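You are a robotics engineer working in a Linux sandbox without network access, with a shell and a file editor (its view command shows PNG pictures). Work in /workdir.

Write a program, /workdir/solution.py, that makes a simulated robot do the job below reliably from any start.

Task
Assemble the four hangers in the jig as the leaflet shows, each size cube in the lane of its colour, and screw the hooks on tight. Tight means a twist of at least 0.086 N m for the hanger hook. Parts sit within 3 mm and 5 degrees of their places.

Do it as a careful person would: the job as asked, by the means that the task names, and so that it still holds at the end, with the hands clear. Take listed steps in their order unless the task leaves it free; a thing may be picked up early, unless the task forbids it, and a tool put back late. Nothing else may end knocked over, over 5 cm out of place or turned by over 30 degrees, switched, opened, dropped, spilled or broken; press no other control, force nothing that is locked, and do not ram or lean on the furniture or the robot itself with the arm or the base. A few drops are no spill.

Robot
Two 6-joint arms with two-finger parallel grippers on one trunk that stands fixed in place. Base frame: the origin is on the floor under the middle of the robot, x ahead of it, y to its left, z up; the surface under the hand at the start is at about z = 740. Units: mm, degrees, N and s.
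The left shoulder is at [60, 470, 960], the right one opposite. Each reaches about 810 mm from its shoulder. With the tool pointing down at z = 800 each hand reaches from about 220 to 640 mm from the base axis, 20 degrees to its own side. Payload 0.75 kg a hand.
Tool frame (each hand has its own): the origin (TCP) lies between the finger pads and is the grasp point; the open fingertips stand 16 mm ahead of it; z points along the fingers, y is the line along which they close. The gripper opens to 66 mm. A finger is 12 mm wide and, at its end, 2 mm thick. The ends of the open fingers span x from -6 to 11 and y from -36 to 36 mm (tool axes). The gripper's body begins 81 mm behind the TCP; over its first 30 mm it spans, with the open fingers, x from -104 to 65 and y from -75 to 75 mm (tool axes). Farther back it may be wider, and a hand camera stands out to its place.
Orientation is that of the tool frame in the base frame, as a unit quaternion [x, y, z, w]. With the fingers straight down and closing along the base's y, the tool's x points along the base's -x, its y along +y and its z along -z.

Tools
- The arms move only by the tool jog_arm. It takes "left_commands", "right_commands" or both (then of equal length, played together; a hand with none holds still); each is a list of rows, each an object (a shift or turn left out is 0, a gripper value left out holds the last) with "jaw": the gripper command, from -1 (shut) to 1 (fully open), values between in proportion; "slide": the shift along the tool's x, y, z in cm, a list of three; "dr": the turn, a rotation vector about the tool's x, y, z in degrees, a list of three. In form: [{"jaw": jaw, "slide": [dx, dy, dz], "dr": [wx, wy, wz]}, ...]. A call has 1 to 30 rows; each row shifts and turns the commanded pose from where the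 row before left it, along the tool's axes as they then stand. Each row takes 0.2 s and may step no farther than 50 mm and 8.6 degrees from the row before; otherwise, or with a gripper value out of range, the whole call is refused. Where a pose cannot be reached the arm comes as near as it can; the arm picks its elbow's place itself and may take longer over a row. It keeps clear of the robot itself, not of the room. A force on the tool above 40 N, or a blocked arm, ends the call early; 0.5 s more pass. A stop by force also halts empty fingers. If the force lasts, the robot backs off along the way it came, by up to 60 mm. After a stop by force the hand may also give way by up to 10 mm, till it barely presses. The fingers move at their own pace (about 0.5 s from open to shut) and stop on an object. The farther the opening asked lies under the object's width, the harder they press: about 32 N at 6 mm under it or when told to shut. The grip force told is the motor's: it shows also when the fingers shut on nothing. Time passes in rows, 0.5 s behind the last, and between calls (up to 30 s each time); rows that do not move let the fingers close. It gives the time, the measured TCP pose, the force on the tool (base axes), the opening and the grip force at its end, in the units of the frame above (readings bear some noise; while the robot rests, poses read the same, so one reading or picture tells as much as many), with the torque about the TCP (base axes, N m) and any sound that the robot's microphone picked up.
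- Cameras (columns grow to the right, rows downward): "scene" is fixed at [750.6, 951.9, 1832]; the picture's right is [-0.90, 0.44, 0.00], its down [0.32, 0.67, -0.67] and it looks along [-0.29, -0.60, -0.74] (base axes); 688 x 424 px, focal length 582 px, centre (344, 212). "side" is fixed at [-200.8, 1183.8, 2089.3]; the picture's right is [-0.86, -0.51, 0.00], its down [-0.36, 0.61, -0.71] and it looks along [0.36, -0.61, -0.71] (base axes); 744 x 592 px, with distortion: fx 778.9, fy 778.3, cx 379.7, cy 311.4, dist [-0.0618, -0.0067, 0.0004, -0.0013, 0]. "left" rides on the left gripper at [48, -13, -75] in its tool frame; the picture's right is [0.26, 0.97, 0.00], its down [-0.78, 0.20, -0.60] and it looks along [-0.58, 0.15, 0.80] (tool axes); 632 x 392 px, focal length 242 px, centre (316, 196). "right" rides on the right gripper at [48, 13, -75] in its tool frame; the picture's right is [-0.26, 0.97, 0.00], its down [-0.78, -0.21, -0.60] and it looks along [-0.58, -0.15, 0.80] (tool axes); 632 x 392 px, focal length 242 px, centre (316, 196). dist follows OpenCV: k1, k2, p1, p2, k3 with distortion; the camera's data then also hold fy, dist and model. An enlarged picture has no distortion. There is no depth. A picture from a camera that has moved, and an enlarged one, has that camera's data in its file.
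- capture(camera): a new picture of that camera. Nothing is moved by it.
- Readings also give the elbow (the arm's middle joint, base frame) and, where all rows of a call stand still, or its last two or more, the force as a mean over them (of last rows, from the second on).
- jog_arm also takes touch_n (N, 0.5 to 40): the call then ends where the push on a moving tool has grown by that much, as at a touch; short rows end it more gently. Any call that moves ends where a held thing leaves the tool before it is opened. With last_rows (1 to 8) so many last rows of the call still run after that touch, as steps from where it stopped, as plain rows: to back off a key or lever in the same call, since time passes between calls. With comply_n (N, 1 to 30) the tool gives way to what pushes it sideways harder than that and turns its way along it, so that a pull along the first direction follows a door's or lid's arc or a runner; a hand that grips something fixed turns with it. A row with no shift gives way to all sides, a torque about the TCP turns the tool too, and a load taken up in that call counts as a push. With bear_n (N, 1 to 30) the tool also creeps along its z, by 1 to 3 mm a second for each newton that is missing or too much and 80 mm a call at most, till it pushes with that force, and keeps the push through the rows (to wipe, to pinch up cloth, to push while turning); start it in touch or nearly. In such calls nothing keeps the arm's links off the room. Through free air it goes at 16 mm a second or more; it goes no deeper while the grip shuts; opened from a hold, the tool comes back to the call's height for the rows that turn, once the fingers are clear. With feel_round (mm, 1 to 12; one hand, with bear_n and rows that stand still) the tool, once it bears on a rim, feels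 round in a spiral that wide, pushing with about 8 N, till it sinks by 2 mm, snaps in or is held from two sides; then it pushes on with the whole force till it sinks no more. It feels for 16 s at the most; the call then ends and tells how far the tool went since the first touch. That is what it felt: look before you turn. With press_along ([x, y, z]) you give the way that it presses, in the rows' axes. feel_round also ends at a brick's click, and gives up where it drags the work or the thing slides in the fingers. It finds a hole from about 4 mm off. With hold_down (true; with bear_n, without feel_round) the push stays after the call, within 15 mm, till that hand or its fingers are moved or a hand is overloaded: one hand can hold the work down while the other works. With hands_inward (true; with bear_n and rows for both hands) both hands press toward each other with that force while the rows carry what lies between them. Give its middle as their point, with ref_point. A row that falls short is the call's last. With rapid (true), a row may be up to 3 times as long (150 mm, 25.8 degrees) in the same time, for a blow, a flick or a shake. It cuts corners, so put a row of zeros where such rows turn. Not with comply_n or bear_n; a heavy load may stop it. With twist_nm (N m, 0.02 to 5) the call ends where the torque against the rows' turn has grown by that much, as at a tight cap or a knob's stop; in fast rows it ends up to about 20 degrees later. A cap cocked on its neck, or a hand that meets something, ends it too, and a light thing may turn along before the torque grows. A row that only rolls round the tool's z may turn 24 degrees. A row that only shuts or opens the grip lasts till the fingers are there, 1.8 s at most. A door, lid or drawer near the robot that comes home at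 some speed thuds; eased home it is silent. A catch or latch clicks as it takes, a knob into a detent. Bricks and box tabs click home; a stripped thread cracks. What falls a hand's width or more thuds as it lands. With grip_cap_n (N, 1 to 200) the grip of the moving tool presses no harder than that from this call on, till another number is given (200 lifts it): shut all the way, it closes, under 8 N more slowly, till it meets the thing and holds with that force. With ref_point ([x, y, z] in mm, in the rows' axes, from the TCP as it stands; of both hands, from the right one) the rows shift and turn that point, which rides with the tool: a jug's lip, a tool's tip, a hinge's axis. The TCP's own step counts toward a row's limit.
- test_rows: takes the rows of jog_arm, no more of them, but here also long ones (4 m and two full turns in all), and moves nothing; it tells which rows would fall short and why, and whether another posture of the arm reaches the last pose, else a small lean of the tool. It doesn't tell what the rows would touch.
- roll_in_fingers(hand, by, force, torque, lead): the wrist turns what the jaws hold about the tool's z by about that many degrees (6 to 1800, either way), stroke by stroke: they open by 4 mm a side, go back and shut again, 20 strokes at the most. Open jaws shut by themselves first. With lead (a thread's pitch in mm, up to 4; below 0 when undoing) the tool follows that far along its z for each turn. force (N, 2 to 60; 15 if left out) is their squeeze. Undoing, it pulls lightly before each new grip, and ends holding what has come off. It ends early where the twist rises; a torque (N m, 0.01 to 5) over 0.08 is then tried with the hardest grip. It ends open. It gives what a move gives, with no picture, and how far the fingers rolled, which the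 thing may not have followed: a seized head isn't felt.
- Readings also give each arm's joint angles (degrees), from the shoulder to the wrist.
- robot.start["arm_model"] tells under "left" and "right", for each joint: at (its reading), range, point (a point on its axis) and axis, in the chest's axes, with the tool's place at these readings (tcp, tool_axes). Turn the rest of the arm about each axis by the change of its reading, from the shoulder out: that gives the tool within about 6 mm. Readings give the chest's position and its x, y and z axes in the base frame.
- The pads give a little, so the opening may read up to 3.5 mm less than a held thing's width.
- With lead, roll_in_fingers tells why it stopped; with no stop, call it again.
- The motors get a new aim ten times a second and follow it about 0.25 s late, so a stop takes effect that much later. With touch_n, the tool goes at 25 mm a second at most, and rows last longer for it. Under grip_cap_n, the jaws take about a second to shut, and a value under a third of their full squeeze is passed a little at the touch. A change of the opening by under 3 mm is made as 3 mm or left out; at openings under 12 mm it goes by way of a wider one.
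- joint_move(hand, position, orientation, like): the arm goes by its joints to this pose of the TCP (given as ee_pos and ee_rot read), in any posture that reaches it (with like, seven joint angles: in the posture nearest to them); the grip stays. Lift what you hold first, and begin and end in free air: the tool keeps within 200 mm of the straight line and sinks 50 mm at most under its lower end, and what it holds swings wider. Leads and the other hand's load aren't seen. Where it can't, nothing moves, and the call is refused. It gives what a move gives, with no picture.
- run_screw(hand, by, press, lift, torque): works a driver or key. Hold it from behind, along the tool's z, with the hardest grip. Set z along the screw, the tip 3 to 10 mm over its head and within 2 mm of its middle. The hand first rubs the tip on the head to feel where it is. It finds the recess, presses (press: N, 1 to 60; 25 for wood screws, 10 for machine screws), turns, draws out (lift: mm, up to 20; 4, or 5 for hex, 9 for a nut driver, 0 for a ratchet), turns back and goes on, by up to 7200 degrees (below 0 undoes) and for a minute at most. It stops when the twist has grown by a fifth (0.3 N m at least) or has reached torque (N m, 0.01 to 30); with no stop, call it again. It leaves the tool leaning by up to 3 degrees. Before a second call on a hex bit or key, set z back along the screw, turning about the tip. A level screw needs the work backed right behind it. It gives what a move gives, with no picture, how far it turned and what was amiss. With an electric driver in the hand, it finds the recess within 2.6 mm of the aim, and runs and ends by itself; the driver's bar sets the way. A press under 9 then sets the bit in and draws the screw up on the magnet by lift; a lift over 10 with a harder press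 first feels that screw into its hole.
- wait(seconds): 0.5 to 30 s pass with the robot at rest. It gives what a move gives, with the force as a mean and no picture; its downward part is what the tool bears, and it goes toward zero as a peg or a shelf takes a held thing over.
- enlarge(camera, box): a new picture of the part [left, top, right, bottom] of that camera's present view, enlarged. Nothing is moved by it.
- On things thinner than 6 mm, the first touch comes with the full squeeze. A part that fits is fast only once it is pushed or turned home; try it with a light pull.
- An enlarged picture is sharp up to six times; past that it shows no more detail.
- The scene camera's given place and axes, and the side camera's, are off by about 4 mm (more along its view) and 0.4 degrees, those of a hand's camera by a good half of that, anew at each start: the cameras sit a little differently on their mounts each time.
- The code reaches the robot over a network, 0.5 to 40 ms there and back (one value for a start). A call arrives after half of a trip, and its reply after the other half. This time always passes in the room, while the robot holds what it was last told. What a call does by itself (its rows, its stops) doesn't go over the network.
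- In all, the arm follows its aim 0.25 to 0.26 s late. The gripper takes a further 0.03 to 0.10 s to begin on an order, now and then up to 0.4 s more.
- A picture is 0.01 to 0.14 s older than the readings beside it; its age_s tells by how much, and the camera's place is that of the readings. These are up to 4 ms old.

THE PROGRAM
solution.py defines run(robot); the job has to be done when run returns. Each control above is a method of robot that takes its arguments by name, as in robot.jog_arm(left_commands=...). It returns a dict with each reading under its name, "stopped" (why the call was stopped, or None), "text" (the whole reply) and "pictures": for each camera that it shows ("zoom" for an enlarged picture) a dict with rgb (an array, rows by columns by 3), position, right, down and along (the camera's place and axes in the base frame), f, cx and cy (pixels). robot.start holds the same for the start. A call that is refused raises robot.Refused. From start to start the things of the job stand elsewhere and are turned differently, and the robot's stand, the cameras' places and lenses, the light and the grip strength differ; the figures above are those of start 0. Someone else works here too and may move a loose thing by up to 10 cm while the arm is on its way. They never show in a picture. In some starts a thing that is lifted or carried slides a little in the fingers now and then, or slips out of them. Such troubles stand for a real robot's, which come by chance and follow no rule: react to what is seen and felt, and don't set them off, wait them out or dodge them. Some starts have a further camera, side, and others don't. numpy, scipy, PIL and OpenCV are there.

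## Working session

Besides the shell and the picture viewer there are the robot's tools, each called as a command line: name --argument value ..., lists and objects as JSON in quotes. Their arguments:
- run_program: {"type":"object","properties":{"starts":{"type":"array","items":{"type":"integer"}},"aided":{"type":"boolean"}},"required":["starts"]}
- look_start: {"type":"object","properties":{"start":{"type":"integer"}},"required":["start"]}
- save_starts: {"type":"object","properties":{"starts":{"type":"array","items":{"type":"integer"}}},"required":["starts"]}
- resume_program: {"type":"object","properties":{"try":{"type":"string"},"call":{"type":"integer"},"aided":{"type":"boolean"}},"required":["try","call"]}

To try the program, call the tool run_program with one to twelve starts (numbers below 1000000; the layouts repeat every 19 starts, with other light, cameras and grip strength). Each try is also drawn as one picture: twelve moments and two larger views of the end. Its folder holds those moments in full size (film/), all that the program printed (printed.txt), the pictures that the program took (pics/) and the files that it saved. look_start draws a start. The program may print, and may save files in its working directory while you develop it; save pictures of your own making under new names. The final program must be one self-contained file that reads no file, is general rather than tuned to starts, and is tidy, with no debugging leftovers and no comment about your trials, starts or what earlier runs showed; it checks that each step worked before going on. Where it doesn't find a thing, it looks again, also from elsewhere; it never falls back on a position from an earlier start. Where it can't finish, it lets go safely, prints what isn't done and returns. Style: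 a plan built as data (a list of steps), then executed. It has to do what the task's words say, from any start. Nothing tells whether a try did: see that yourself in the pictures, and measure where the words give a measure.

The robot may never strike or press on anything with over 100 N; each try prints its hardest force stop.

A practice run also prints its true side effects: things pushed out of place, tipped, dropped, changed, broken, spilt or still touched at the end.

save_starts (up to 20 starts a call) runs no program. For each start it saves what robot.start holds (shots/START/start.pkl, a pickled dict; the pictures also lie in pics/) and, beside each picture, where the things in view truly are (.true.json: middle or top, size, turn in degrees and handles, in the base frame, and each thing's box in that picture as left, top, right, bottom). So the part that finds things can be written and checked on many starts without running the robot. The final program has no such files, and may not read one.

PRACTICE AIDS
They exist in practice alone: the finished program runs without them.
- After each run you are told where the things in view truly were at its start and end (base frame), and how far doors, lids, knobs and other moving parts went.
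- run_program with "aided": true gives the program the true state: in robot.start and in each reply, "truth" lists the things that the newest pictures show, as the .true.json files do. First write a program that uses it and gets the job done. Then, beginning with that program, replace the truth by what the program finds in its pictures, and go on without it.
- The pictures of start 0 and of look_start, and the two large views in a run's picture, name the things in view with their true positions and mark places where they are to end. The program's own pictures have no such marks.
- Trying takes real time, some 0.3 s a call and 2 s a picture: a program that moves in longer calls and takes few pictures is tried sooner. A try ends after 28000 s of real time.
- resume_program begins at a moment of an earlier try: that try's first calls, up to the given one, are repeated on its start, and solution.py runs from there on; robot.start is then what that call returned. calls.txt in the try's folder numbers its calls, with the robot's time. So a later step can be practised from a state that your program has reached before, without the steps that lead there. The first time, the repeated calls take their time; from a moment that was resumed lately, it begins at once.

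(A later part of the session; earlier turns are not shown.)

```bash
cd /workdir && cat src/65_eyes.py; cat dev/full.py dev/drops.py dev/debug.py dev/aid.py
```

```text
# ---------------------------------------------------------------- looking

PADS = TIP - 5 * UP         # where a part lies between the fingers, in the tool frame
ROUND = ('bar', 'hook')     # are held by a round stem
CLOSE_UPS = {'bar': ((0, 0, 70), 70), 'yoke': ((0, 0, 52), 55), 'cube': ((0, 0, 0), 40), 'hook': ((0, 0, 14), 48)}


def area(low, high, spacing):
    return np.stack(np.meshgrid(*[np.arange(a, b, spacing) for a, b in zip(low, high)], [0]), -1).reshape(-1, 3)


def among(point, places):
    return np.linalg.norm(places - point, axis=1).min() < 15


def neighbours(part):
    """The poses of the parts that would stand next to this one in its rack."""
    step = np.array([0, 68, 0] if part.kind == 'hook' else [55, 0, 0])
    return [part.pose @ pose(p=side * step) for side in (-1, 1)]


def squared(kind, hold, up):
    """A frame between the pads, with its z against the way that the part would slide; and the hold, set square to the pads."""
    axes = hold[:3, :3]
    if kind in ROUND:
        up = unit(axes[:, 2] * (1, 0, 1))
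        turn = swing(axes[:, 2], up)
    else:
        face = axes[:, np.argmax(abs(axes[1]))]
        turn = swing(face, face * (0, 1, 0))
    return pose(rot_y(math.atan2(up[0], up[2])), PADS), pose(turn, PADS - turn @ PADS) @ hold


class Eyes:
    """Finds and measures things with the cameras on the hands."""

    def __init__(self, cell):
        self.cell = cell

    def screens(self, arm, *but):
        """What may hide a thing from the arm's camera."""
        return self.cell.around(arm, self.cell.unknown, *but) + ([] if arm.load in but else arm.carried())

    def pictures(self, arm, kind, T):
        point, span = CLOSE_UPS[kind]
        return [look(arm, apply(T, point), span)] + ([] if kind == 'cube' else [look(arm)])

    def tour(self, arm, options, marks, count, but=None, axis=np.zeros(3)):
        """Visits some of the postures: each time the one that shows the most marks, or shows them from a new side.

        With an axis, only the sides round that axis count."""
        frame, fingers = View(arm.whole_view, arm.lens), Obstacles([arm.fingers(np.eye(4))])
        room, shown, rays = Obstacles(self.screens(arm, *[but] * bool(but))), [], []
        for T in map(arm.tool, options):
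            local, eye = apply(inv(T), marks), apply(T, frame.eye)
            shown.append((frame.shows(frame.project(local), 15) & ~fingers.hide(frame.eye, local) & ~room.hide(eye, marks))
                         * ramp(np.linalg.norm(marks - eye, axis=1), 520, 300))
            rays.append(unit((marks - eye) @ (np.eye(3) - np.outer(axis, axis))))
        worth = np.array(shown)
        while count and worth.sum() > 0:
            best = int(np.argmax(worth.sum(1) / (5 + np.linalg.norm(options - arm.q, axis=1))))
            worth[best] = 0
            try:
                path = self.cell.route(arm, options[best])
            except Trouble:
                continue
            log('   tour', len(options), round(shown[best].mean(), 2), apply(arm.tool(options[best]), frame.eye))
            worth *= 1 - shown[best] * (1 - 0.55 * ramp(np.linalg.norm(rays - rays[best], axis=2), 0.2, 0.9))
            count -= 1
            arm.travel(path)
            yield

    def scout(self, arm, low, high, count):
        """Pictures of a patch of the table."""
        cell = self.cell
        cell.make_room(arm)
        arm.jaws(66)
        options = cell.free_views(arm, [q for target in cell.ground(area(low + 40, high, 90)) for q in viewpoints(
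            arm, target, (0,), (0, 18, 36), (-40, 0, 40), (290,))])
        for _ in self.tour(arm, options, cell.ground(area(low, high, 30)) + 12 * UP, count):
            yield look(arm)

    def vacant(self, points):
        """Which of the points are clear of all that is known."""
        return self.cell.scenery(self.cell.unknown).distances(points) > 3

    def spot(self, arm, views, kind, colour, places):
        """The parts of that kind that the views show and that are not known yet."""
        if kind == 'cube':
            yield from self.spot_cubes(arm, views[-1], colour, places)
            return
        (line, _), _, _, height = SKELETONS[kind]
        guesses = [T for thing in self.cell.things if thing.kind == kind for T in neighbours(thing)]
        guesses += islice(scan(views, kind, places[self.vacant(places + height * UP)]), 8)
        while guesses:
            T = guesses.pop(0)
            if among(T[:3, 3], places) and self.vacant(apply(T, line[abs(line[:, 1]) < 85])).all():
                fit = track([Sight(view, T, self.screens(arm)) for view in views], SHAPES[kind],
                            (3, 4, 1, 0.3, 0.3, 8 if kind == 'hook' else 2.5))
                if fit.share > 0.5:
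                    log('   spot', kind, T[:3, 3], round(fit.share, 2), fit.sought)
                if fit.share > 0.57 and fit.agreeing > 30:
                    part = Thing(kind, nudged(T, fit.nudge))
                    guesses[:0] = neighbours(part)
                    yield part

    def spot_cubes(self, arm, view, colour, places):
        tried = []
        for middle, size in blobs(view, colour, TRAY_Z + 8):
            for _ in range(2):
                middle = view.hit(view.project(middle), self.cell.ground(middle[None])[0, 2] + 8)
            if (150 < size < 900 and all(np.linalg.norm(middle - other) > 10 for other in tried) and len(tried) < 4
                    and among(middle, places) and self.vacant(middle[None] + 9 * UP)[0]):
                tried.append(middle)
                T = measure_cube(look(arm, middle, 45), colour, middle, self.screens(arm))
                log('   spot cube', colour, middle, size, T is not None and T[:3, 2])
                if T is not None:
                    yield Thing('cube', T, colour)

    def search(self, arm, wanted, low, high, count):
        """Looks over a patch of the table for parts, given by kind and colour. Those found leave the list and are given."""
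        low, high = np.array(low, float), np.array(high, float)
        places, views, found = self.cell.ground(area(low, high, 3)), [], []
        for view in self.scout(arm, low, high, count) if wanted else ():
            views.append(view)
            for kind, colour in dict.fromkeys(wanted):
                for part in islice(self.spot(arm, views[-4:], kind, colour, places), wanted.count((kind, colour))):
                    wanted.remove((kind, colour))
                    found.append(part)
                    self.cell.things.append(part)
            if not wanted:
                break
        return found

    def survey(self):
        """Finds the parts: the bars and cubes with the left arm, the yokes and hooks with the right one."""
        cell, side = self.cell, self.cell.jig.place[1]
        cell.things = [thing for thing in cell.things if thing.kind in ('fixture', 'jig')]
        bars = self.search(cell.left, [('bar', '')] * 4, (300, side + 130), (690, side + 470), 6)
        if len(bars) < 4:
            raise Trouble('not all bars are to be seen')
        middle = np.mean([bar.place for bar in bars], axis=0) * (1, 1, 0)
        cell.bench = Thing('bench', flat_pose(middle, np.median([wrap(yaw_of(bar.pose), math.pi) for bar in bars])))
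        cell.things.append(cell.bench)
        wanted = [('cube', colour) for colour in COLOURS]
        self.search(cell.left, wanted, (210, side + 130), (740, 560), 8)
        others = [('yoke', '')] * 4
        yokes = self.search(cell.right, others, *apply(cell.bench.pose, [(-110, -735, 0), (110, -480, 0)])[:, :2], 8)
        if len(yokes) == 4:
            way = middle - np.mean([yoke.place for yoke in yokes], axis=0)
            cell.bench.pose = flat_pose(middle, math.atan2(-way[0], way[1]))
        others += [('hook', '')] * 4
        self.search(cell.right, others, *apply(cell.bench.pose, [(-210, -745, 0), (-110, -470, 0)])[:, :2], 8)
        if cell.unknown in cell.things:
            cell.things.remove(cell.unknown)
        log('bench', middle, yaw_of(cell.bench.pose) / RAD, 'missing', wanted + others)

    def seek(self, kind, colour, near):
        """Looks for a part round the place where it was last, then all over the table."""
        cell = self.cell
        arms = sorted(cell.arms, key=lambda arm: np.linalg.norm(arm.shoulder - near))
        patches = [(arms[0], near[:2] - 135, near[:2] + 135, 5)]
        for arm in arms:
            side = np.sign(arm.shoulder[1])
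            patches += [(arm, (215, min(a * side, b * side)), (740, max(a * side, b * side)), 6)
                        for a, b in ((-60, 260), (240, 590 if side > 0 else 600))]
        if not any(self.search(arm, [(kind, colour)], *patch) for arm, *patch in patches):
            raise Trouble(f'the {kind} is not to be seen')

    def lose(self, part):
        """Forgets a part that is not where it was, and looks for it."""
        self.cell.things.remove(part)
        self.seek(part.kind, part.colour, part.place)

    def measure(self, arm, part, spread, views=None):
        """Corrects the pose of a part that lies still, from new pictures and those given. Tells whether it is there."""
        level, screens, views = flat_pose(part.place, 0), self.screens(arm, part), [] if views is None else views
        views[:0] = self.pictures(arm, part.kind, part.pose)
        pieces = part.pieces[:1] if part.kind == 'cube' else part.pieces
        fit = track([Sight(view, level, screens) for view in views], [piece.moved(inv(level) @ part.pose) for piece in pieces], spread)
        log('   measure', part.kind, fit.nudge[:3], fit.nudge[3:] / RAD, round(fit.share, 2), fit.sought)
        if fit.share < (0.36 if part.kind == 'cube' else 0.5) or fit.agreeing < 15:
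            return False
        part.pose = nudged(level, fit.nudge) @ inv(level) @ part.pose
        if part.kind == 'cube':
            part.pose = way_up(views[0], part.pose, part.colour)
        return True

    def check_hold(self, arm):
        """Measures how the part lies in the fingers: as it was taken, or slid down by more or less."""
        part = arm.load
        views, screens = self.pictures(arm, part.kind, arm.tcp @ arm.hold), self.screens(arm, part)

        def trial(hold, drop, across, down, turn):
            frame, hold = squared(part.kind, hold, arm.tcp[2, :3])
            local = raised(inv(frame) @ hold, -drop)
            fit = track([Sight(view, arm.tcp @ frame, screens) for view in views], [piece.moved(local) for piece in part.pieces],
                        (across, 0.7, down, 0.5, turn, 4 if part.kind in ROUND else 0.5))
            return fit, nudged(frame, fit.nudge) @ local

        still = trial(arm.grasp, 0, 0.7, 0.7, 0.7)
        slides = [trial(arm.grasp, *guess) for guess in ((4, 1, 3, 3), (11, 1.5, 3.5, 5), (19, 2, 3.5, 7))]
        if gap(arm.grasp, arm.hold)[0] > 3:
            slides.append(trial(arm.hold, 0, 1.5, 2, 3))
        slid = max(slides, key=lambda pair: pair[0].score)
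        fit, hold = slid if slid[0].score > still[0].score + 0.08 else still
        log('   hold', part.kind, (inv(arm.grasp) @ hold)[:3, 3], rotvec((inv(arm.grasp) @ hold)[:3, :3]) / RAD, round(still[0].share, 2), round(slid[0].share, 2), fit.sought, arm.opening, 'SLID' * (fit is slid[0]))
        if fit.share > 0.42:
            arm.hold = hold

    def sight_jig(self, arm, view):
        """Where the view shows the jig, if that is near its known place; else None."""
        jig = self.cell.jig
        T = jig.pose
        for kinds, spread in (((Sight,), (5, 5, 3, 0.2, 0.2, 1.5)), ((Sight, LabelSight), (1.5, 1.5, 1.5, 0.2, 0.2, 0.5))):
            screens = self.screens(arm, jig) + [fixture(T, *jig.pieces[1:])]
            fit = track([kind(view, T, screens) for kind in kinds], PATCHES, spread)
            T = nudged(T, fit.nudge)
        log('   jig seen', (inv(jig.pose) @ T)[:3, 3], rotvec((inv(jig.pose) @ T)[:3, :3]) / RAD, round(fit.share, 2), fit.sought)
        return T if fit.share > 0.6 and fit.agreeing > 40 else None

    def watch(self, arm):
        """Has the idle hand's camera tell how the held bar or yoke stands to the jig, and corrects the hold by that."""
        cell, jig, part = self.cell, self.cell.jig, arm.load
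        idle, T = cell.other(arm), arm.tcp @ arm.hold
        ends = apply(T, [(0, y, 8) for y in (-122, 122)])
        marks = np.r_[np.tile(ends, (4, 1)), apply(T, [(0, 0, 20), (0, 0, 40)]),
                      apply(jig.pose, [(x + 15, y, 2) for x in LANES.values() for y in (-60, 35, 85)])]
        idle.jaws(66)
        options = cell.free_views(idle, viewpoints(idle, (T[:3, 3] + jig.place) / 2, range(-60, 76, 15), (30, 42, 54),
                                                   (-50, -20, 20, 50), (230, 280, 330)), 45)
        stands = []
        for _ in self.tour(idle, options, marks, 4, part, T[:3, 1]):
            whole = look(idle)
            seen = self.sight_jig(idle, whole)
            if seen is not None:
                screens = self.screens(idle, part)
                middle = fixture(T, box((-15, 15), (-100, 100), (-8, 20)))
                stands.append((seen, [(whole, screens)] + [(look(idle, end, 80), screens + [middle])
                                                           for end in ends if whole.shows(whole.project(end), 10)]))
            if len(stands) == 2:
                break
        else:
            raise Trouble('the jig is not to be seen')
        cell.move_jig(between(stands[0][0], stands[1][0], 0.5))
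        sights = [Sight(view, seen @ inv(jig.pose) @ T, screens) for seen, views in stands for view, screens in views]
        for spread in ((3, 3, 3, 1.5, 1.5, 1.5), (7, 7, 8, 3, 7, 3)):
            fit = track(sights, part.pieces, spread, 96)
            log('   watch', fit.nudge[:3], fit.nudge[3:] / RAD, round(fit.share, 2), fit.sought)
            if fit.share > 0.5:
                arm.hold = nudged(arm.hold, fit.nudge)
                return
        raise Trouble(f'the {part.kind} is not to be seen over the jig')

    def measure_stud(self, arm, hanger):
        """How the stud's tip is displaced from where it is thought to be, seen past the held part from two sides."""
        bar, cube = hanger['bar'], hanger.get('cube')
        tip, above, frame = raised(bar.pose, STUD_TOP), arm.tcp, View(arm.whole_view, arm.lens)
        carried, room = Obstacles([arm.fingers(np.eye(4)), Thing(arm.load.kind, arm.hold)]), self.cell.obstacles(arm)
        marks = apply(tip, np.r_[ring(5, 1, 8), ring(5, -8, 8)])
        stands = [T for step in product(range(-48, 49, 8), range(-48, 49, 8), (2, 18)) for T in [shifted(above, step)]
                  if frame.shows(frame.project(local := apply(inv(T), marks)), 20).all() and not carried.hide(frame.eye, local).any()
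                  and arm.joints(T) is not None and room.clearance(arm.points(T), 6) >= 6]
        if not stands:
            raise Trouble('the stud is hidden')
        rays = unit(tip[:3, 3] - np.array([apply(T, frame.eye) for T in stands]))
        ways = np.array([gap(T, above)[0] for T in stands])
        merits = np.minimum(abs(np.cross(rays[:, None], rays)[..., 2]), 0.24) - 0.002 * (ways[:, None] + ways)
        views = []
        for index in divmod(int(merits.argmax()), len(stands)):
            arm.glide(stands[index], step=14, rest=2)
            views.append((look(arm, tip[:3, 3] - 9 * UP, 36), self.screens(arm, bar, cube)))
        log('   pair', len(stands), round(merits.max(), 2), ways[list(divmod(int(merits.argmax()), len(stands)))])
        start, doubts = tip, (2, 5)
        if cube:
            fit = track([Sight(view, cube.pose, screens) for view, screens in views], cube.pieces[:1], (3, 3, 1.5, 0.3, 0.3, 4))
            log('   cube under', fit.nudge[:3], fit.nudge[3:] / RAD, round(fit.share, 2), fit.sought)
            if fit.share > 0.4:
                start, doubts = shifted(tip, cube.pose[:3, :3] @ fit.nudge[:3]), (0.6, 2)
        stud = [rod((0, 0, -24), (0, 0, -10), 2.5), bar.pieces[-1].moved(pose(p=-STUD_TOP * UP))]
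        sights = [Sight(view, start, screens + [cube] * bool(cube)) for view, screens in views]
        for doubt in doubts:
            fit = track(sights, stud, (doubt, doubt, 0.8, 1, 1, 0.01))
            log('   stud', fit.nudge[:3], fit.nudge[3:] / RAD, round(fit.share, 2), fit.sought, len(sights))
            if fit.share > 0.4:
                return nudged(start, fit.nudge)[:3, 3] - tip[:3, 3]
        raise Trouble('the stud is not to be seen')

    def measure_jig(self, arm):
        """Finds the jig anew, after it has moved."""
        cell, jig = self.cell, self.cell.jig
        sights = []
        for view in self.scout(arm, jig.place[:2] - 130, jig.place[:2] + 130, 4):
            found = measure_empty_jig(view)
            if found:
                T = flat_pose((*found[0][:2, 3], FLOOR_Z), yaw_of(found[0]))
                sights += [kind(view, T, [Thing('jig', T, pieces=jig.pieces[1:])]) for kind in (Sight, LabelSight)]
                fit = track(sights, PATCHES, (4, 4, 0.1, 0.01, 0.01, 1.5))
                cell.move_jig(nudged(T, fit.nudge))
                log('   jig', jig.place, yaw_of(jig.pose) / RAD, round(fit.share, 2))
                return
        raise Trouble('the jig is not to be seen')
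def steps(job):
    C=job.cell
    yield 'calibrate',C.calibrate
    yield 'survey',job.eyes.survey
    yield 'jig',job.bring_jig_in_reach
    for kind,arm in(('bar',C.left),('yoke',C.right),('cube',C.left),('hook',C.right)):
        for colour in job.far_first(arm):
            yield f'{kind}_{colour}',lambda:job.fit(kind,colour)
            if kind=='hook': yield f'screw_{colour}',lambda:job.tighten(colour)
    yield 'park',job.park
def run(robot):
    if RESUME:
        (job,done),robot=restore(RESUME,robot);ROBOT[0]=robot
    else: robot=ROBOT[0]=Counting(robot);job=Job(robot);done=[]
    failed=set()
    for name,act in steps(job):
        if name in done or name.split('_')[-1] in failed: continue
        if STOP and name.startswith(STOP): return
        for attempt in range(4):
            try: job.free_hands();act();break
            except Trouble as e:
                log('TROUBLE',name,e);scene(robot,min(job.cell.arms,key=lambda A:A.tcp[2,3]).tcp[:3,3]-30*UP,3)
                checkpoint(f'{name}_t{attempt}',(job,done),robot)
        else:
            print('FAILED',name);failed.add(name.split('_')[-1])
            if '_' not in name or any(A.load for A in job.cell.arms): return
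            continue
        done.append(name);checkpoint(name,(job,done),robot)
    scene(robot,job.cell.jig.place+60*UP,4)
    print('END t',robot.t,'failed',failed)
# dev: drops parts on purpose and takes pictures
import random
def run(robot):
    (job,done),robot=restore(RESUME,robot);ROBOT[0]=robot
    C=job.cell;rnd=random.Random(len(done))
    for A in C.arms:
        A.range=A.limits-A.SPARE
    for kind in STOP.split(','):
        arm=C.left if kind in('bar','cube') else C.right
        colour=rnd.choice([c for c in COLOURS if kind not in C.hangers[c] and job.loose(kind,c)])
        place=pose(p=(LANES[colour],0,job.HEIGHTS[kind]))
        goals=[C.jig.pose@place@A for A in (spins(24) if kind=='hook' else HANDLING[kind].alike)]
        try:
            part,leg=job.choose(kind,colour,goals);arm=leg.arm
            job.hands.take(leg,part)
            path=C.route(arm,arm.posture(raised(leg.goal,HANDLING[kind].entry+HEADROOM)@inv(arm.hold)))
            k=int(len(path)*rnd.uniform(.45,1))
            arm.wish=arm.q.copy();rows=arm.rows(path[:k])
            rows[-1]=dict(rows[-1],jaw=HANDLING[kind].opening/33-1)
            try: arm.play(rows+[{}]*3)
            except Trouble as e: log('TROUBLE',e)
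            T=arm.tcp@arm.hold;arm.load=None;C.things.remove(part)
            log('DRAW drop',kind,colour,T[:3,3])
            job.hands.withdraw(arm,60)
            views=[];near=T[:3,3]
            for v in job.eyes.scout(arm,near[:2]-110,near[:2]+110,5):
                z=look(arm,C.ground(near[None])[0]+10*UP,230)
                views.append([dict(rgb=w.rgb.astype(np.uint8),f=w.f,c=w.centre+.5,pose=w.pose,tcp=arm.tcp,opening=arm.opening) for w in(v,z)])
            name=f'{kind}{robot.n}'
            checkpoint(name,(job,done),robot)
            pickle.dump(dict(kind=kind,colour=part.colour,T=T,views=views,truth=robot.last.get('truth')),open(f'drop_{name}.pkl','wb'))
        except Trouble as e: log('TROUBLE',e)

# ---- dev only
import pickle,sys,types,os,time
def _register():
    m=types.ModuleType('<run_path>');m.__dict__.update(globals());sys.modules['<run_path>']=m
class Counting:
    def __init__(s,robot,n=0): s._r=robot;s.n=n;s.start=robot.start;s.Refused=robot.Refused;s.t=0;s.last=None
    def __getattr__(s,k):
        f=getattr(s._r,k)
        def g(**kw):
            s.n+=1;r=f(**kw);s.t=r.get('t',s.t);s.last=r;return r
        return g
class _P(pickle.Pickler):
    def persistent_id(s,o): return 'robot' if isinstance(o,Counting) else None
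def checkpoint(name,obj,robot):
    _register()
    with open(f'ck_{name}.pkl','wb') as f: _P(f).dump((obj,robot.n,robot.start))
    with open('log.txt','a') as f: print(f'[{name} call {robot.n} t {robot.t:.0f} cpu {time.process_time():.0f}]',file=f)
def restore(path,robot):
    _register();R=Counting(robot)
    class U(pickle.Unpickler):
        def persistent_load(s,p): return R
    obj,R.n,R.start=U(open(path,'rb')).load();return obj,R
np.set_printoptions(precision=2,suppress=True,linewidth=200)

ROBOT=[None];NFIT=[0]
def log(*a):
    head=f'{ROBOT[0].t:5.0f} {ROBOT[0].n:4d} f{NFIT[0]}'
    with open('log.txt','a') as f: print(head,*a,file=f)
    if any(w in str(a[0]) for w in('TROUBLE','STUCK','DRAW','NOT')): print(head,*a,flush=True)
def scene(robot,P,k=6,cam='scene'):
    c=robot.start['pictures'].get(cam)
    if c is None: return
    X=np.array(P)-c['position'];u=c['cx']+c['f']*(X@c['right'])/(X@c['along']);w=c['cy']+c['f']*(X@c['down'])/(X@c['along'])
    H,W=c['rgb'].shape[:2]
    try: robot.enlarge(camera=cam,box=[u-W/2/k,w-H/2/k,u+W/2/k,w+H/2/k])
    except Exception as e: print(e)
_track=track
def track(sights,pieces,spread,tries=48):
    f=_track(sights,pieces,spread,tries);NFIT[0]+=1
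    def png(v):
        if not hasattr(v,'file'): v.file=f'v{NFIT[0]}_{id(v)%100000}.png';cv2.imwrite('fit_'+v.file,v.rgb.astype(np.uint8),[cv2.IMWRITE_PNG_COMPRESSION,1])
        return v.file
    P=lambda ps:[(p.corners,p.radius,p.paint) for p in ps]
    rec=dict(n=NFIT[0],who=sys._getframe(1).f_code.co_name,pieces=P(pieces),spread=spread,nudge=f.nudge,share=f.share,call=ROBOT[0].n,
        sights=[dict(file=png(s.view),f=s.view.f,c=s.view.centre+.5,cam=s.view.pose,fingers=(s.view.fingers.pose,P(s.view.fingers.pieces)),pose=s.pose.copy(),label=type(s)!=Sight,
                     screens=[(t.kind,t.pose.copy(),None if t.pieces is SHAPES.get(t.kind) else P(t.pieces)) for t in s.screens]) for s in sights])
    with open('fits.pkl','ab') as o: pickle.dump(rec,o)
    return f
_play=Arm.play
def _logged(s,rows,**o):
    t=ROBOT[0].t
    try: _play(s,rows,**o)
    finally:
        with open('moves.txt','a') as f: print(f'{ROBOT[0].n:4d} {s.side[0]} {sys._getframe(2).f_code.co_name[:7]:7s} n{len(rows):2d} dt{ROBOT[0].t-t:4.1f} q',(s.q/RAD).round(1),'miss',((s.q-s.wish)/RAD).round(2),'mm',(s.tcp[:3,3]-s.tool(s.wish)[:3,3]).round(1),'F',s.force,file=f)
Arm.play=_logged
_lookd=look
def look(arm,target=None,span=None):
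    v=_lookd(arm,target,span)
    if sys._getframe(1).f_code.co_name=='scout':
        with open('scouts.pkl','ab') as o: pickle.dump(dict(call=ROBOT[0].n,rgb=v.rgb.astype(np.uint8),f=v.f,c=v.centre+.5,pose=v.pose,tcp=arm.tcp,opening=arm.opening),o)
    return v
```

```bash
cd /workdir && cat src/70_hands.py; cat /tmp/fd.py; cat /tmp/sub.py; cat p.sh
```

```text
# ---------------------------------------------------------------- handling

FORK, TIGHT = 5.0, 0.27         # the jaws' opening on a hook's wire; the twist to which hooks are done up


class Hands:
    """Takes, sets down and screws on parts."""

    def __init__(self, cell, eyes):
        self.cell, self.eyes = cell, eyes

    def come_to(self, arm, T, opening, hover):
        self.cell.make_room(arm)
        arm.jaws(opening)
        self.cell.travel(arm, arm.posture(backed(T, hover)))

    def close_in(self, arm, T):
        arm.glide(backed(T, 12), learn=0.5)
        arm.settle(T, 0.7, TIP)

    def withdraw(self, arm, distance):
        arm.glide(backed(arm.tcp, distance), rest=1)

    def let_go(self, arm, opening, hover):
        arm.glide(arm.tcp)
        arm.jaws(opening)
        arm.load = None
        self.withdraw(arm, hover)

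    def take(self, leg, part):
        """Takes the part and lifts it, if it still is where and how the leg expects it."""
        arm, how = leg.arm, HANDLING[part.kind]
        part.pose = leg.start
        self.come_to(arm, part.pose @ leg.grip, how.opening, how.hover)
        for doubt in (3, 1.2):
            turn = doubt * (0.5 if part.kind in ('bar', 'yoke') else 1.5)
            if not self.eyes.measure(arm, part, (doubt, doubt, 0.7, 0.2, 0.2, turn)):
                self.withdraw(arm, 30)
                self.eyes.lose(part)
                raise Trouble(f'the {part.kind} was not where it had been')
            if gap(part.pose, leg.start)[1] > 45 * RAD:
                raise Trouble(f'the {part.kind} lies another way up')
            T = part.pose @ leg.grip
            if doubt > 2:
                arm.glide(backed(T, 14), learn=0.5, rest=1)
        arm.settle(T, 1.0, TIP)
        arm.jaws(0)
        if abs(arm.opening - how.width + 1) > 2.2:
            found = arm.opening
            self.let_go(arm, how.opening, how.hover)
            raise Trouble(f'the jaws shut to {found:.0f} mm, not on the {part.kind}')
        arm.load, arm.slipped = part, False
        arm.grasp = arm.hold = shifted(inv(leg.grip), arm.tcp[:3, :3].T @ (T[:3, 3] - arm.tcp[:3, 3]) * (1, 0, 1))
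        arm.glide(raised(arm.tcp, LIFT), rest=1)
        if self.check(arm) > how.slide or arm.opening < how.width - 3.2:
            raise Trouble(f'the {part.kind} has slid in the fingers')

    def check(self, arm):
        """Makes sure of the held part. Tells how far it has slid in the fingers."""
        part = arm.load
        if arm.opening < 1.2 or arm.slipped:
            part.pose = arm.tcp @ arm.hold
            self.let_go(arm, HANDLING[part.kind].opening, 50)
            self.eyes.lose(part)
            raise Trouble(f'the {part.kind} slipped out of the fingers')
        self.eyes.check_hold(arm)
        return math.dist(apply(inv(arm.grasp), PADS), apply(inv(arm.hold), PADS))

    def miss(self, arm, goal):
        """Where the held part's leading point is, from where it is at the goal."""
        lead = HANDLING[arm.load.kind].lead
        return apply(arm.tcp @ arm.hold, lead) - apply(goal, lead)

    def lower(self, arm, goal, height):
        """Aims the held part that far above the goal; tells how far above it the part has got."""
        arm.glide(raised(goal, height) @ inv(arm.hold), step=6)
        return self.miss(arm, goal)[2]

    def touch(self, arm, goal, spot, depth):
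        """Brings the held part down at a spot, to that depth below its entry at most.

        Tells where it came down, and where it has slid to from there."""
        how, trial = HANDLING[arm.load.kind], shifted(goal, spot)
        arm.settle(raised(trial, how.entry + 3.5) @ inv(arm.hold), how.play, apply(arm.hold, how.lead))
        aimed = self.miss(arm, goal)
        self.lower(arm, trial, how.entry - depth)
        reached = self.miss(arm, goal) - how.entry * UP
        log('   peck', spot[:2], aimed[:2], reached, arm.force)
        return np.r_[aimed[:2], reached[2]], reached

    def thread(self, arm, goal):
        """Feels the held part onto a stud, by light touches at the likeliest spots. Gives the goal as felt, or None.

        A hook drops by little, so the height of the stud's tip is felt first, with a touch on either side of its middle."""
        how, hook = HANDLING[arm.load.kind], arm.load.kind == 'hook'
        ahead = unit((goal[:3, 3] - (arm.tcp @ arm.lens)[:3, 3]) * (1, 1, 0))
        spots = area((-4, -4), (4.1, 4.1), 0.25)
        prior = (1 + (spots @ ahead / 1.5) ** 2 + (spots @ np.cross(UP, ahead) / 1.1) ** 2) ** -1.5

        def fitting(offsets):
            return np.exp(-(np.linalg.norm(offsets[..., :2], axis=-1) / (1.3 * how.play)) ** 4)

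        def touch(spot, depth):
            if touches:
                arm.glide(raised(arm.tcp, max(rim, touches[-1][2]) + 4.5 - touches[-1][2]))
            touches.extend(self.touch(arm, goal, spot, depth))
            return max(rim, touches[-1][2])

        touches, rim, chances = [], -2.5 if hook else -1.2, fitting(spots[:, None] - spots)
        for side in (-1, 1) if hook else ():
            rim = touch(4 * side * self.cell.jig.pose[:3, 1], 3)
        for _ in range(6):
            odds = prior * np.prod([0.4 + fitting(spots - old) if old[2] < rim - 1.9 else 1 - 0.75 * fitting(spots - old)
                                    for old in touches], axis=0)
            rim = touch(spots[np.argmax(chances @ odds)], 4.7 - rim)
            if touches[-1][2] < rim - 1.9:
                return shifted(goal, touches[-1] * (1, 1, 0) + hook * (rim + THREAD) * UP)
        return None

    def sink(self, arm, goal):
        """Lowers the held part step by step, till it rests on something. Tells how far above the goal that is."""
        height, stalls = self.miss(arm, goal)[2], 0
        while stalls < 2 and height > -7:
            before, target = height, max(height - 9, min(height - 4, -3))
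            height = self.lower(arm, goal, target)
            if height < 12 or height > target + 3:
                log('   down', round(target, 1), self.miss(arm, goal), arm.force)
            if target + 1.8 < height < 1.5 or height > target + 6:
                break
            stalls += before - height < 2
        return height

    def seated(self, arm, goal):
        """Lowers the held part, and tells whether it comes to rest at the goal."""
        height = self.sink(arm, goal)
        if height > 2.6:
            self.lower(arm, goal, height)
            self.check(arm)
            height = self.miss(arm, goal)[2]
            log('   SHORT', self.miss(arm, goal))
        return -(2.5 if arm.load.kind == 'hook' else 7) < height < 2.6

    def slot_in(self, arm, goal):
        """Lowers a bar or a yoke into the jig's slots, while the other hand watches. Tells whether it got to the goal."""
        jig, kind = self.cell.jig, arm.load.kind
        place, rim = inv(jig.pose) @ goal, BLOCK_TOP - BAR_TOP * (kind == 'yoke')

        def watched():
            self.eyes.watch(arm)
            target = jig.pose @ place
            return shifted(target, self.miss(arm, target) * (1, 1, 0) * (kind == 'yoke'))

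        for _ in range(3):
            self.check(arm)
            ends = apply(inv(goal) @ arm.tcp @ arm.hold, [(0, -125, 0), (0, 125, 0)])
            arm.glide(raised(arm.tcp, rim + 12 - ends[:, 2].min()), rest=2)
            goal = watched()
            arm.settle(raised(goal, rim + 6) @ inv(arm.hold), 0.8, apply(arm.hold, HANDLING[kind].lead))
            self.lower(arm, goal, rim - 9)
            goal = watched()
            ends = apply(inv(goal) @ arm.tcp @ arm.hold, [(0, -125, 0), (0, 125, 0)])
            log('   half', ends[0], ends[1])
            if ends[:, 2].max() > rim - 4.2:
                log('   STUCK')
                place = place @ pose(p=(0, 1.2 * np.sign(ends[0, 2] - ends[1, 2]), 0))
            elif self.seated(arm, goal):
                return True
        return False

    def mount(self, arm, goal, hanger):
        """Sets the held part down at the goal: a bar in its slots, anything else on the stud of the hanger."""
        part, how = arm.load, HANDLING[arm.load.kind]
        self.cell.travel(arm, arm.posture(raised(goal, how.entry + HEADROOM) @ inv(arm.hold)))
        for _ in range(3 if hanger else 1):
            if self.stud_on(arm, goal, hanger) if hanger else self.slot_in(arm, goal):
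                part.pose = arm.tcp @ arm.hold
                self.let_go(arm, how.opening, how.hover)
                return
            self.lift_clear(arm, goal)
        raise Trouble(f'the {part.kind} does not go into its place')

    def stud_on(self, arm, goal, hanger):
        """Lowers the held part over the hanger's stud. Tells whether it got to the goal."""
        kind = arm.load.kind
        self.check(arm)
        goal = shifted(goal, self.eyes.measure_stud(arm, hanger))
        arm.glide(raised(goal, HANDLING[kind].entry + 8) @ inv(arm.hold), learn=0.5, rest=1)
        self.check(arm)
        goal = self.thread(arm, goal)
        return goal is not None and (self.seated(arm, goal) or kind == 'yoke' and self.slot_in(arm, goal))

    def lift_clear(self, arm, goal):
        """Lifts the held part straight up, off the stud or out of the slots."""
        rise = HANDLING[arm.load.kind].entry + HEADROOM - self.miss(arm, goal)[2]
        arm.glide(raised(arm.tcp, max(rise, 0)), rest=1)

    def set_down(self, arm, goal):
        """Sets the held part down at the goal, or on whatever stops it above there."""
        part, how = arm.load, HANDLING[arm.load.kind]
        if np.linalg.norm(self.miss(arm, goal)[:2]) > 20:
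            self.cell.travel(arm, arm.posture(raised(goal, LIFT) @ inv(arm.hold)))
            self.check(arm)
        arm.settle(raised(goal, np.clip(self.miss(arm, goal)[2], 5, 18)) @ inv(arm.hold))
        if self.sink(arm, goal) > 2.6:
            self.check(arm)
            goal = arm.tcp @ arm.hold
        part.pose = goal
        self.let_go(arm, how.opening, how.hover)

    def put_back(self, arm):
        """Sets the held part down where it was taken from; a hook beside its peg."""
        part = arm.load
        self.check(arm)
        if np.linalg.norm(self.miss(arm, part.pose)[:2]) > 20:
            clear = FLOOR_Z + HEADROOM + (BLOCK_TOP if part.kind == 'bar' else STUD_TOP)
            arm.glide(raised(arm.tcp, max(clear - apply(arm.tcp @ arm.hold, HANDLING[part.kind].lead)[2], 0)))
        goal = part.pose
        if part.kind == 'hook':
            room = self.cell.scenery(part)
            arm.glide(raised(arm.tcp, max(LIFT - self.miss(arm, goal)[2], 0)))
            goal = max((shifted(goal, step) for step in ring(17, 0, 12)),
                       key=lambda T: room.clearance(arm.points(raised(T, 20) @ inv(arm.hold), 28)))
        self.set_down(arm, goal)

    def draw_in(self, cube):
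        """Pinches a cube that no square grip reaches, and sets it down in a handier spot nearby."""
        room = self.cell.scenery(cube)

        def cost(arm, T):
            reach = reach_cost(arm, T, backed(T, 50), raised(T, LIFT))
            return reach + (reach < math.inf and squeeze_cost(room, T, 32, 50))

        arm, T = min(product(self.cell.arms, [grip(cube.place, hand_axes(heading, tilt), 3) for heading in degrees(0, 350, 10)
                                              for tilt in degrees(0, 60, 7.5)]), key=lambda way: cost(*way))
        spots = self.cell.ground(cube.place + np.r_[ring(45, 0, 12), ring(75, 0, 16)]) + 8 * UP
        ways = [spot - cube.place for spot in spots if room.clearance(spot + ring(24, -3)) > 4.5]
        way = min(ways, key=lambda way: cost(arm, shifted(T, way)), default=None)
        if way is None or cost(arm, T) + cost(arm, shifted(T, way)) == math.inf:
            raise Trouble('the cube is out of reach')
        self.come_to(arm, T, 32, 50)
        before = cube.place.copy()
        if self.eyes.measure(arm, cube, (3, 3, 0.7, 0.2, 0.2, 5)):
            T = shifted(T, cube.place - before)
            self.close_in(arm, T)
            arm.jaws(0)
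            for step in (LIFT * UP, way + LIFT * UP, way + 5 * UP, way):
                arm.glide(shifted(T, step))
            self.let_go(arm, 32, 50)
            cube.pose = shifted(cube.pose, way)
        self.eyes.lose(cube)

    def swing_jig(self, arm, pivot, angle):
        """Slides the jig round a pivot, holding it by the end that is nearer to the arm."""
        jig = self.cell.jig
        end = np.sign(apply(inv(jig.pose), arm.shoulder)[1])
        goal = turned_about(jig.pose, pivot, angle)
        grips = [grip((x, 119 * end, 16), hand_axes(h, t), 4) for x in (-70, 0, 70) for h in (0, math.pi) for t in degrees(0, 40, 10)]
        room = self.cell.scenery(jig)
        G = min(grips, key=lambda G: abs(G[0, 3]) / 100 + sum(reach_cost(arm, T @ G, backed(T @ G, 50))
                                                              + squeeze_cost(room, T @ G, 46, 50) for T in (jig.pose, goal)))
        self.come_to(arm, jig.pose @ G, 46, 50)
        self.close_in(arm, jig.pose @ G)
        arm.jaws(0)
        log('   jig grip', arm.opening)
        start = arm.tcp
        arm.follow([arm.posture(turned_about(start, pivot, share * angle)) for share in eased(12)], rest=2)
        log('   jig drag', arm.force, arm.moment, gap(arm.tcp, turned_about(start, pivot, angle)))
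        moved = arm.tcp @ inv(start) @ jig.pose
        jig.pose = flat_pose((*moved[:2, 3], FLOOR_Z), yaw_of(moved))
        self.let_go(arm, 46, 50)

    def roll(self, arm, angle, **options):
        """Rolls the last joint alone. Tells whether it got there unhindered."""
        count = math.ceil(abs(angle) / (20 * RAD))
        return arm.spin([angle / count] * count, **options)

    def screw(self, arm, hook):
        """Spins the hook down, half a turn at a stroke, with the fingers as a fork on its loop, and pulls it tight."""
        top = apply(hook.pose, (0, 0, LOOP_TOP - 1))
        cost, heading, tilt = fork_stance(arm, top, self.cell.scenery(hook))
        if cost == math.inf:
            raise Trouble('there is no room to turn the hook')
        wire = hand_axes(heading, tilt).T @ hook.pose[:3, 0]
        roll = wrap(math.atan2(wire[1], wire[0]), math.pi)
        log('   fork', round(cost, 2), round(heading / RAD), round(tilt / RAD), round(roll / RAD))
        self.come_to(arm, fork_pose(top, heading, tilt, roll), 40, 35)
        log('   hook there', self.eyes.measure(arm, hook, (1, 1, 0.7, 1.5, 1.5, 4)))
        turned, twist = 0.0, 0.0
        for stroke in range(26):
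            if stroke % 4 == 0:
                sunk = min(turned / (2 * math.pi) * PITCH + 0.6, THREAD)
                arm.settle(fork_pose(apply(hook.pose, (0, 0, LOOP_TOP - sunk)), heading, tilt, roll), 1.0, TIP)
            arm.jaws(FORK)
            start = arm.q[5]
            free = self.roll(arm, math.pi / 2 - roll, twist_nm=0.12)
            twist = arm.twist
            if not free or stroke > 12:
                log('   stroke', stroke, free, round(arm.q[5] / RAD), round(twist, 2), arm.opening, arm.force)
            if not free or twist > 0.12:
                twist = self.tighten(arm)
            roll += (arm.q[5] - start) * arm.sense
            turned += (arm.q[5] - start) * arm.sense
            arm.jaws(66)
            if twist > TIGHT:
                break
            if roll > math.pi / 2 - 0.1:
                self.roll(arm, -math.pi)
                roll -= math.pi
        across = arm.tcp[:3, 1]
        hook.pose = flat_pose(hook.place - THREAD * UP, math.atan2(-across[0], across[1]))
        self.withdraw(arm, 35)
        log('   turns', turned / 2 / math.pi, 'twist', twist)
        if twist <= TIGHT:
            raise Trouble('the hook does not get tight')

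    def tighten(self, arm):
        """Turns on in small steps for as long as the twist keeps rising. Gives the twist that was reached."""
        for step in range(7):
            arm.spin([7 * RAD, 0, 0])
            log('     tighten', round(arm.q[5] / RAD), round(arm.twist, 2), arm.opening)
            if arm.twist > TIGHT or step > 2 and arm.twist < 0.1:
                break
        return arm.twist
exec(open('/workdir/dev/lib.py').read())
def known(job):
    C=job.cell
    tray=[box((-212,103),(y,y+63),(TABLE_Z,TRAY_Z),0,'tray') for y in np.arange(-744,138,63)]
    labels=[box((x-7,x+7),(y-11,y+11),(0,),0,'label') for x,y,_ in LABELS]
    return [t for t in C.things if t.kind not in('fixture','bench')]+[fixture(C.bench.pose,*tray,*SHAPES['bench'][4:8]),fixture(C.jig.pose,*PATCHES,*labels)]
def case(f):
    d=pickle.load(open(f,'rb'));job=load_ck(f.split('runs/')[1].replace('drop_','ck_'))
    return d,job,[view_of(v[0]) for v in d['views']],[view_of(v[1]) for v in d['views']]
files=sorted(glob.glob('/workdir/runs/03[78]*/drop_*.pkl'),key=lambda f:(f[:20],int(f[-7:-4])))
def solve(k,zoom,span=None):
    d,job,W,Z=case(files[k]);t=time.time();kind=d['kind'];V=W+Z if zoom==2 else Z if zoom else W
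    near=d['T'][:3,3];r=span or (210 if kind in('bar','yoke') else 130)
    low,high=np.r_[near[:2]-r,TABLE_Z],np.r_[near[:2]+r,890]
    K=known(job);res=[]
    print(k,files[k][-22:],d['colour'])
    for T in islice(stray_poses(V,K,kind,d['colour'],low,high),4):
        S=[Sight(v,T,K) for v in V]
        f=track(S,Thing(kind,T,d['colour']).pieces,(3,3,3,2,6,2) if kind in('bar','yoke') else (3,3,3,6,6,6))
        print('         ',round(f.share,2),f.sought,round(f.agreeing),f.nudge[:3],f.nudge[3:]/RAD);res.append((f.agreeing-.4*f.sought,T,f,S))
    print('   time',round(time.time()-t,1))
    if not res: return [V[0].rgb[...,::-1].astype(np.uint8)]
    _,T,f,S=max(res,key=lambda r:r[0])
    return [draw(Sight(v,T,K),Thing(kind,T,d['colour']).pieces,f.nudge,f'{k} {f.share:.2f}') for v in (Z if kind in('hook','cube') else W)[:1]]
def sub(f,a,b):
    f='/workdir/'+f;s=open(f).read();assert s.count(a)==1,(f,a,s.count(a));open(f,'w').write(s.replace(a,b))
def cut(f,a,b,new):
    f='/workdir/'+f;s=open(f).read();i=s.index(a);j=s.index(b,i) if b else len(s);open(f,'w').write(s[:i]+new+s[j:])
#!/bin/bash
# p.sh RUN [grep-v pattern]
f=/workdir/runs/$1/log.txt; [ -f $f ] || f=/workdir/runs/$1/printed.txt
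sed 's/  */ /g;s/np.float64//g;s/\[ /[/g' $f | grep -v -E "${2:-XXXX}" | cut -c1-150
```

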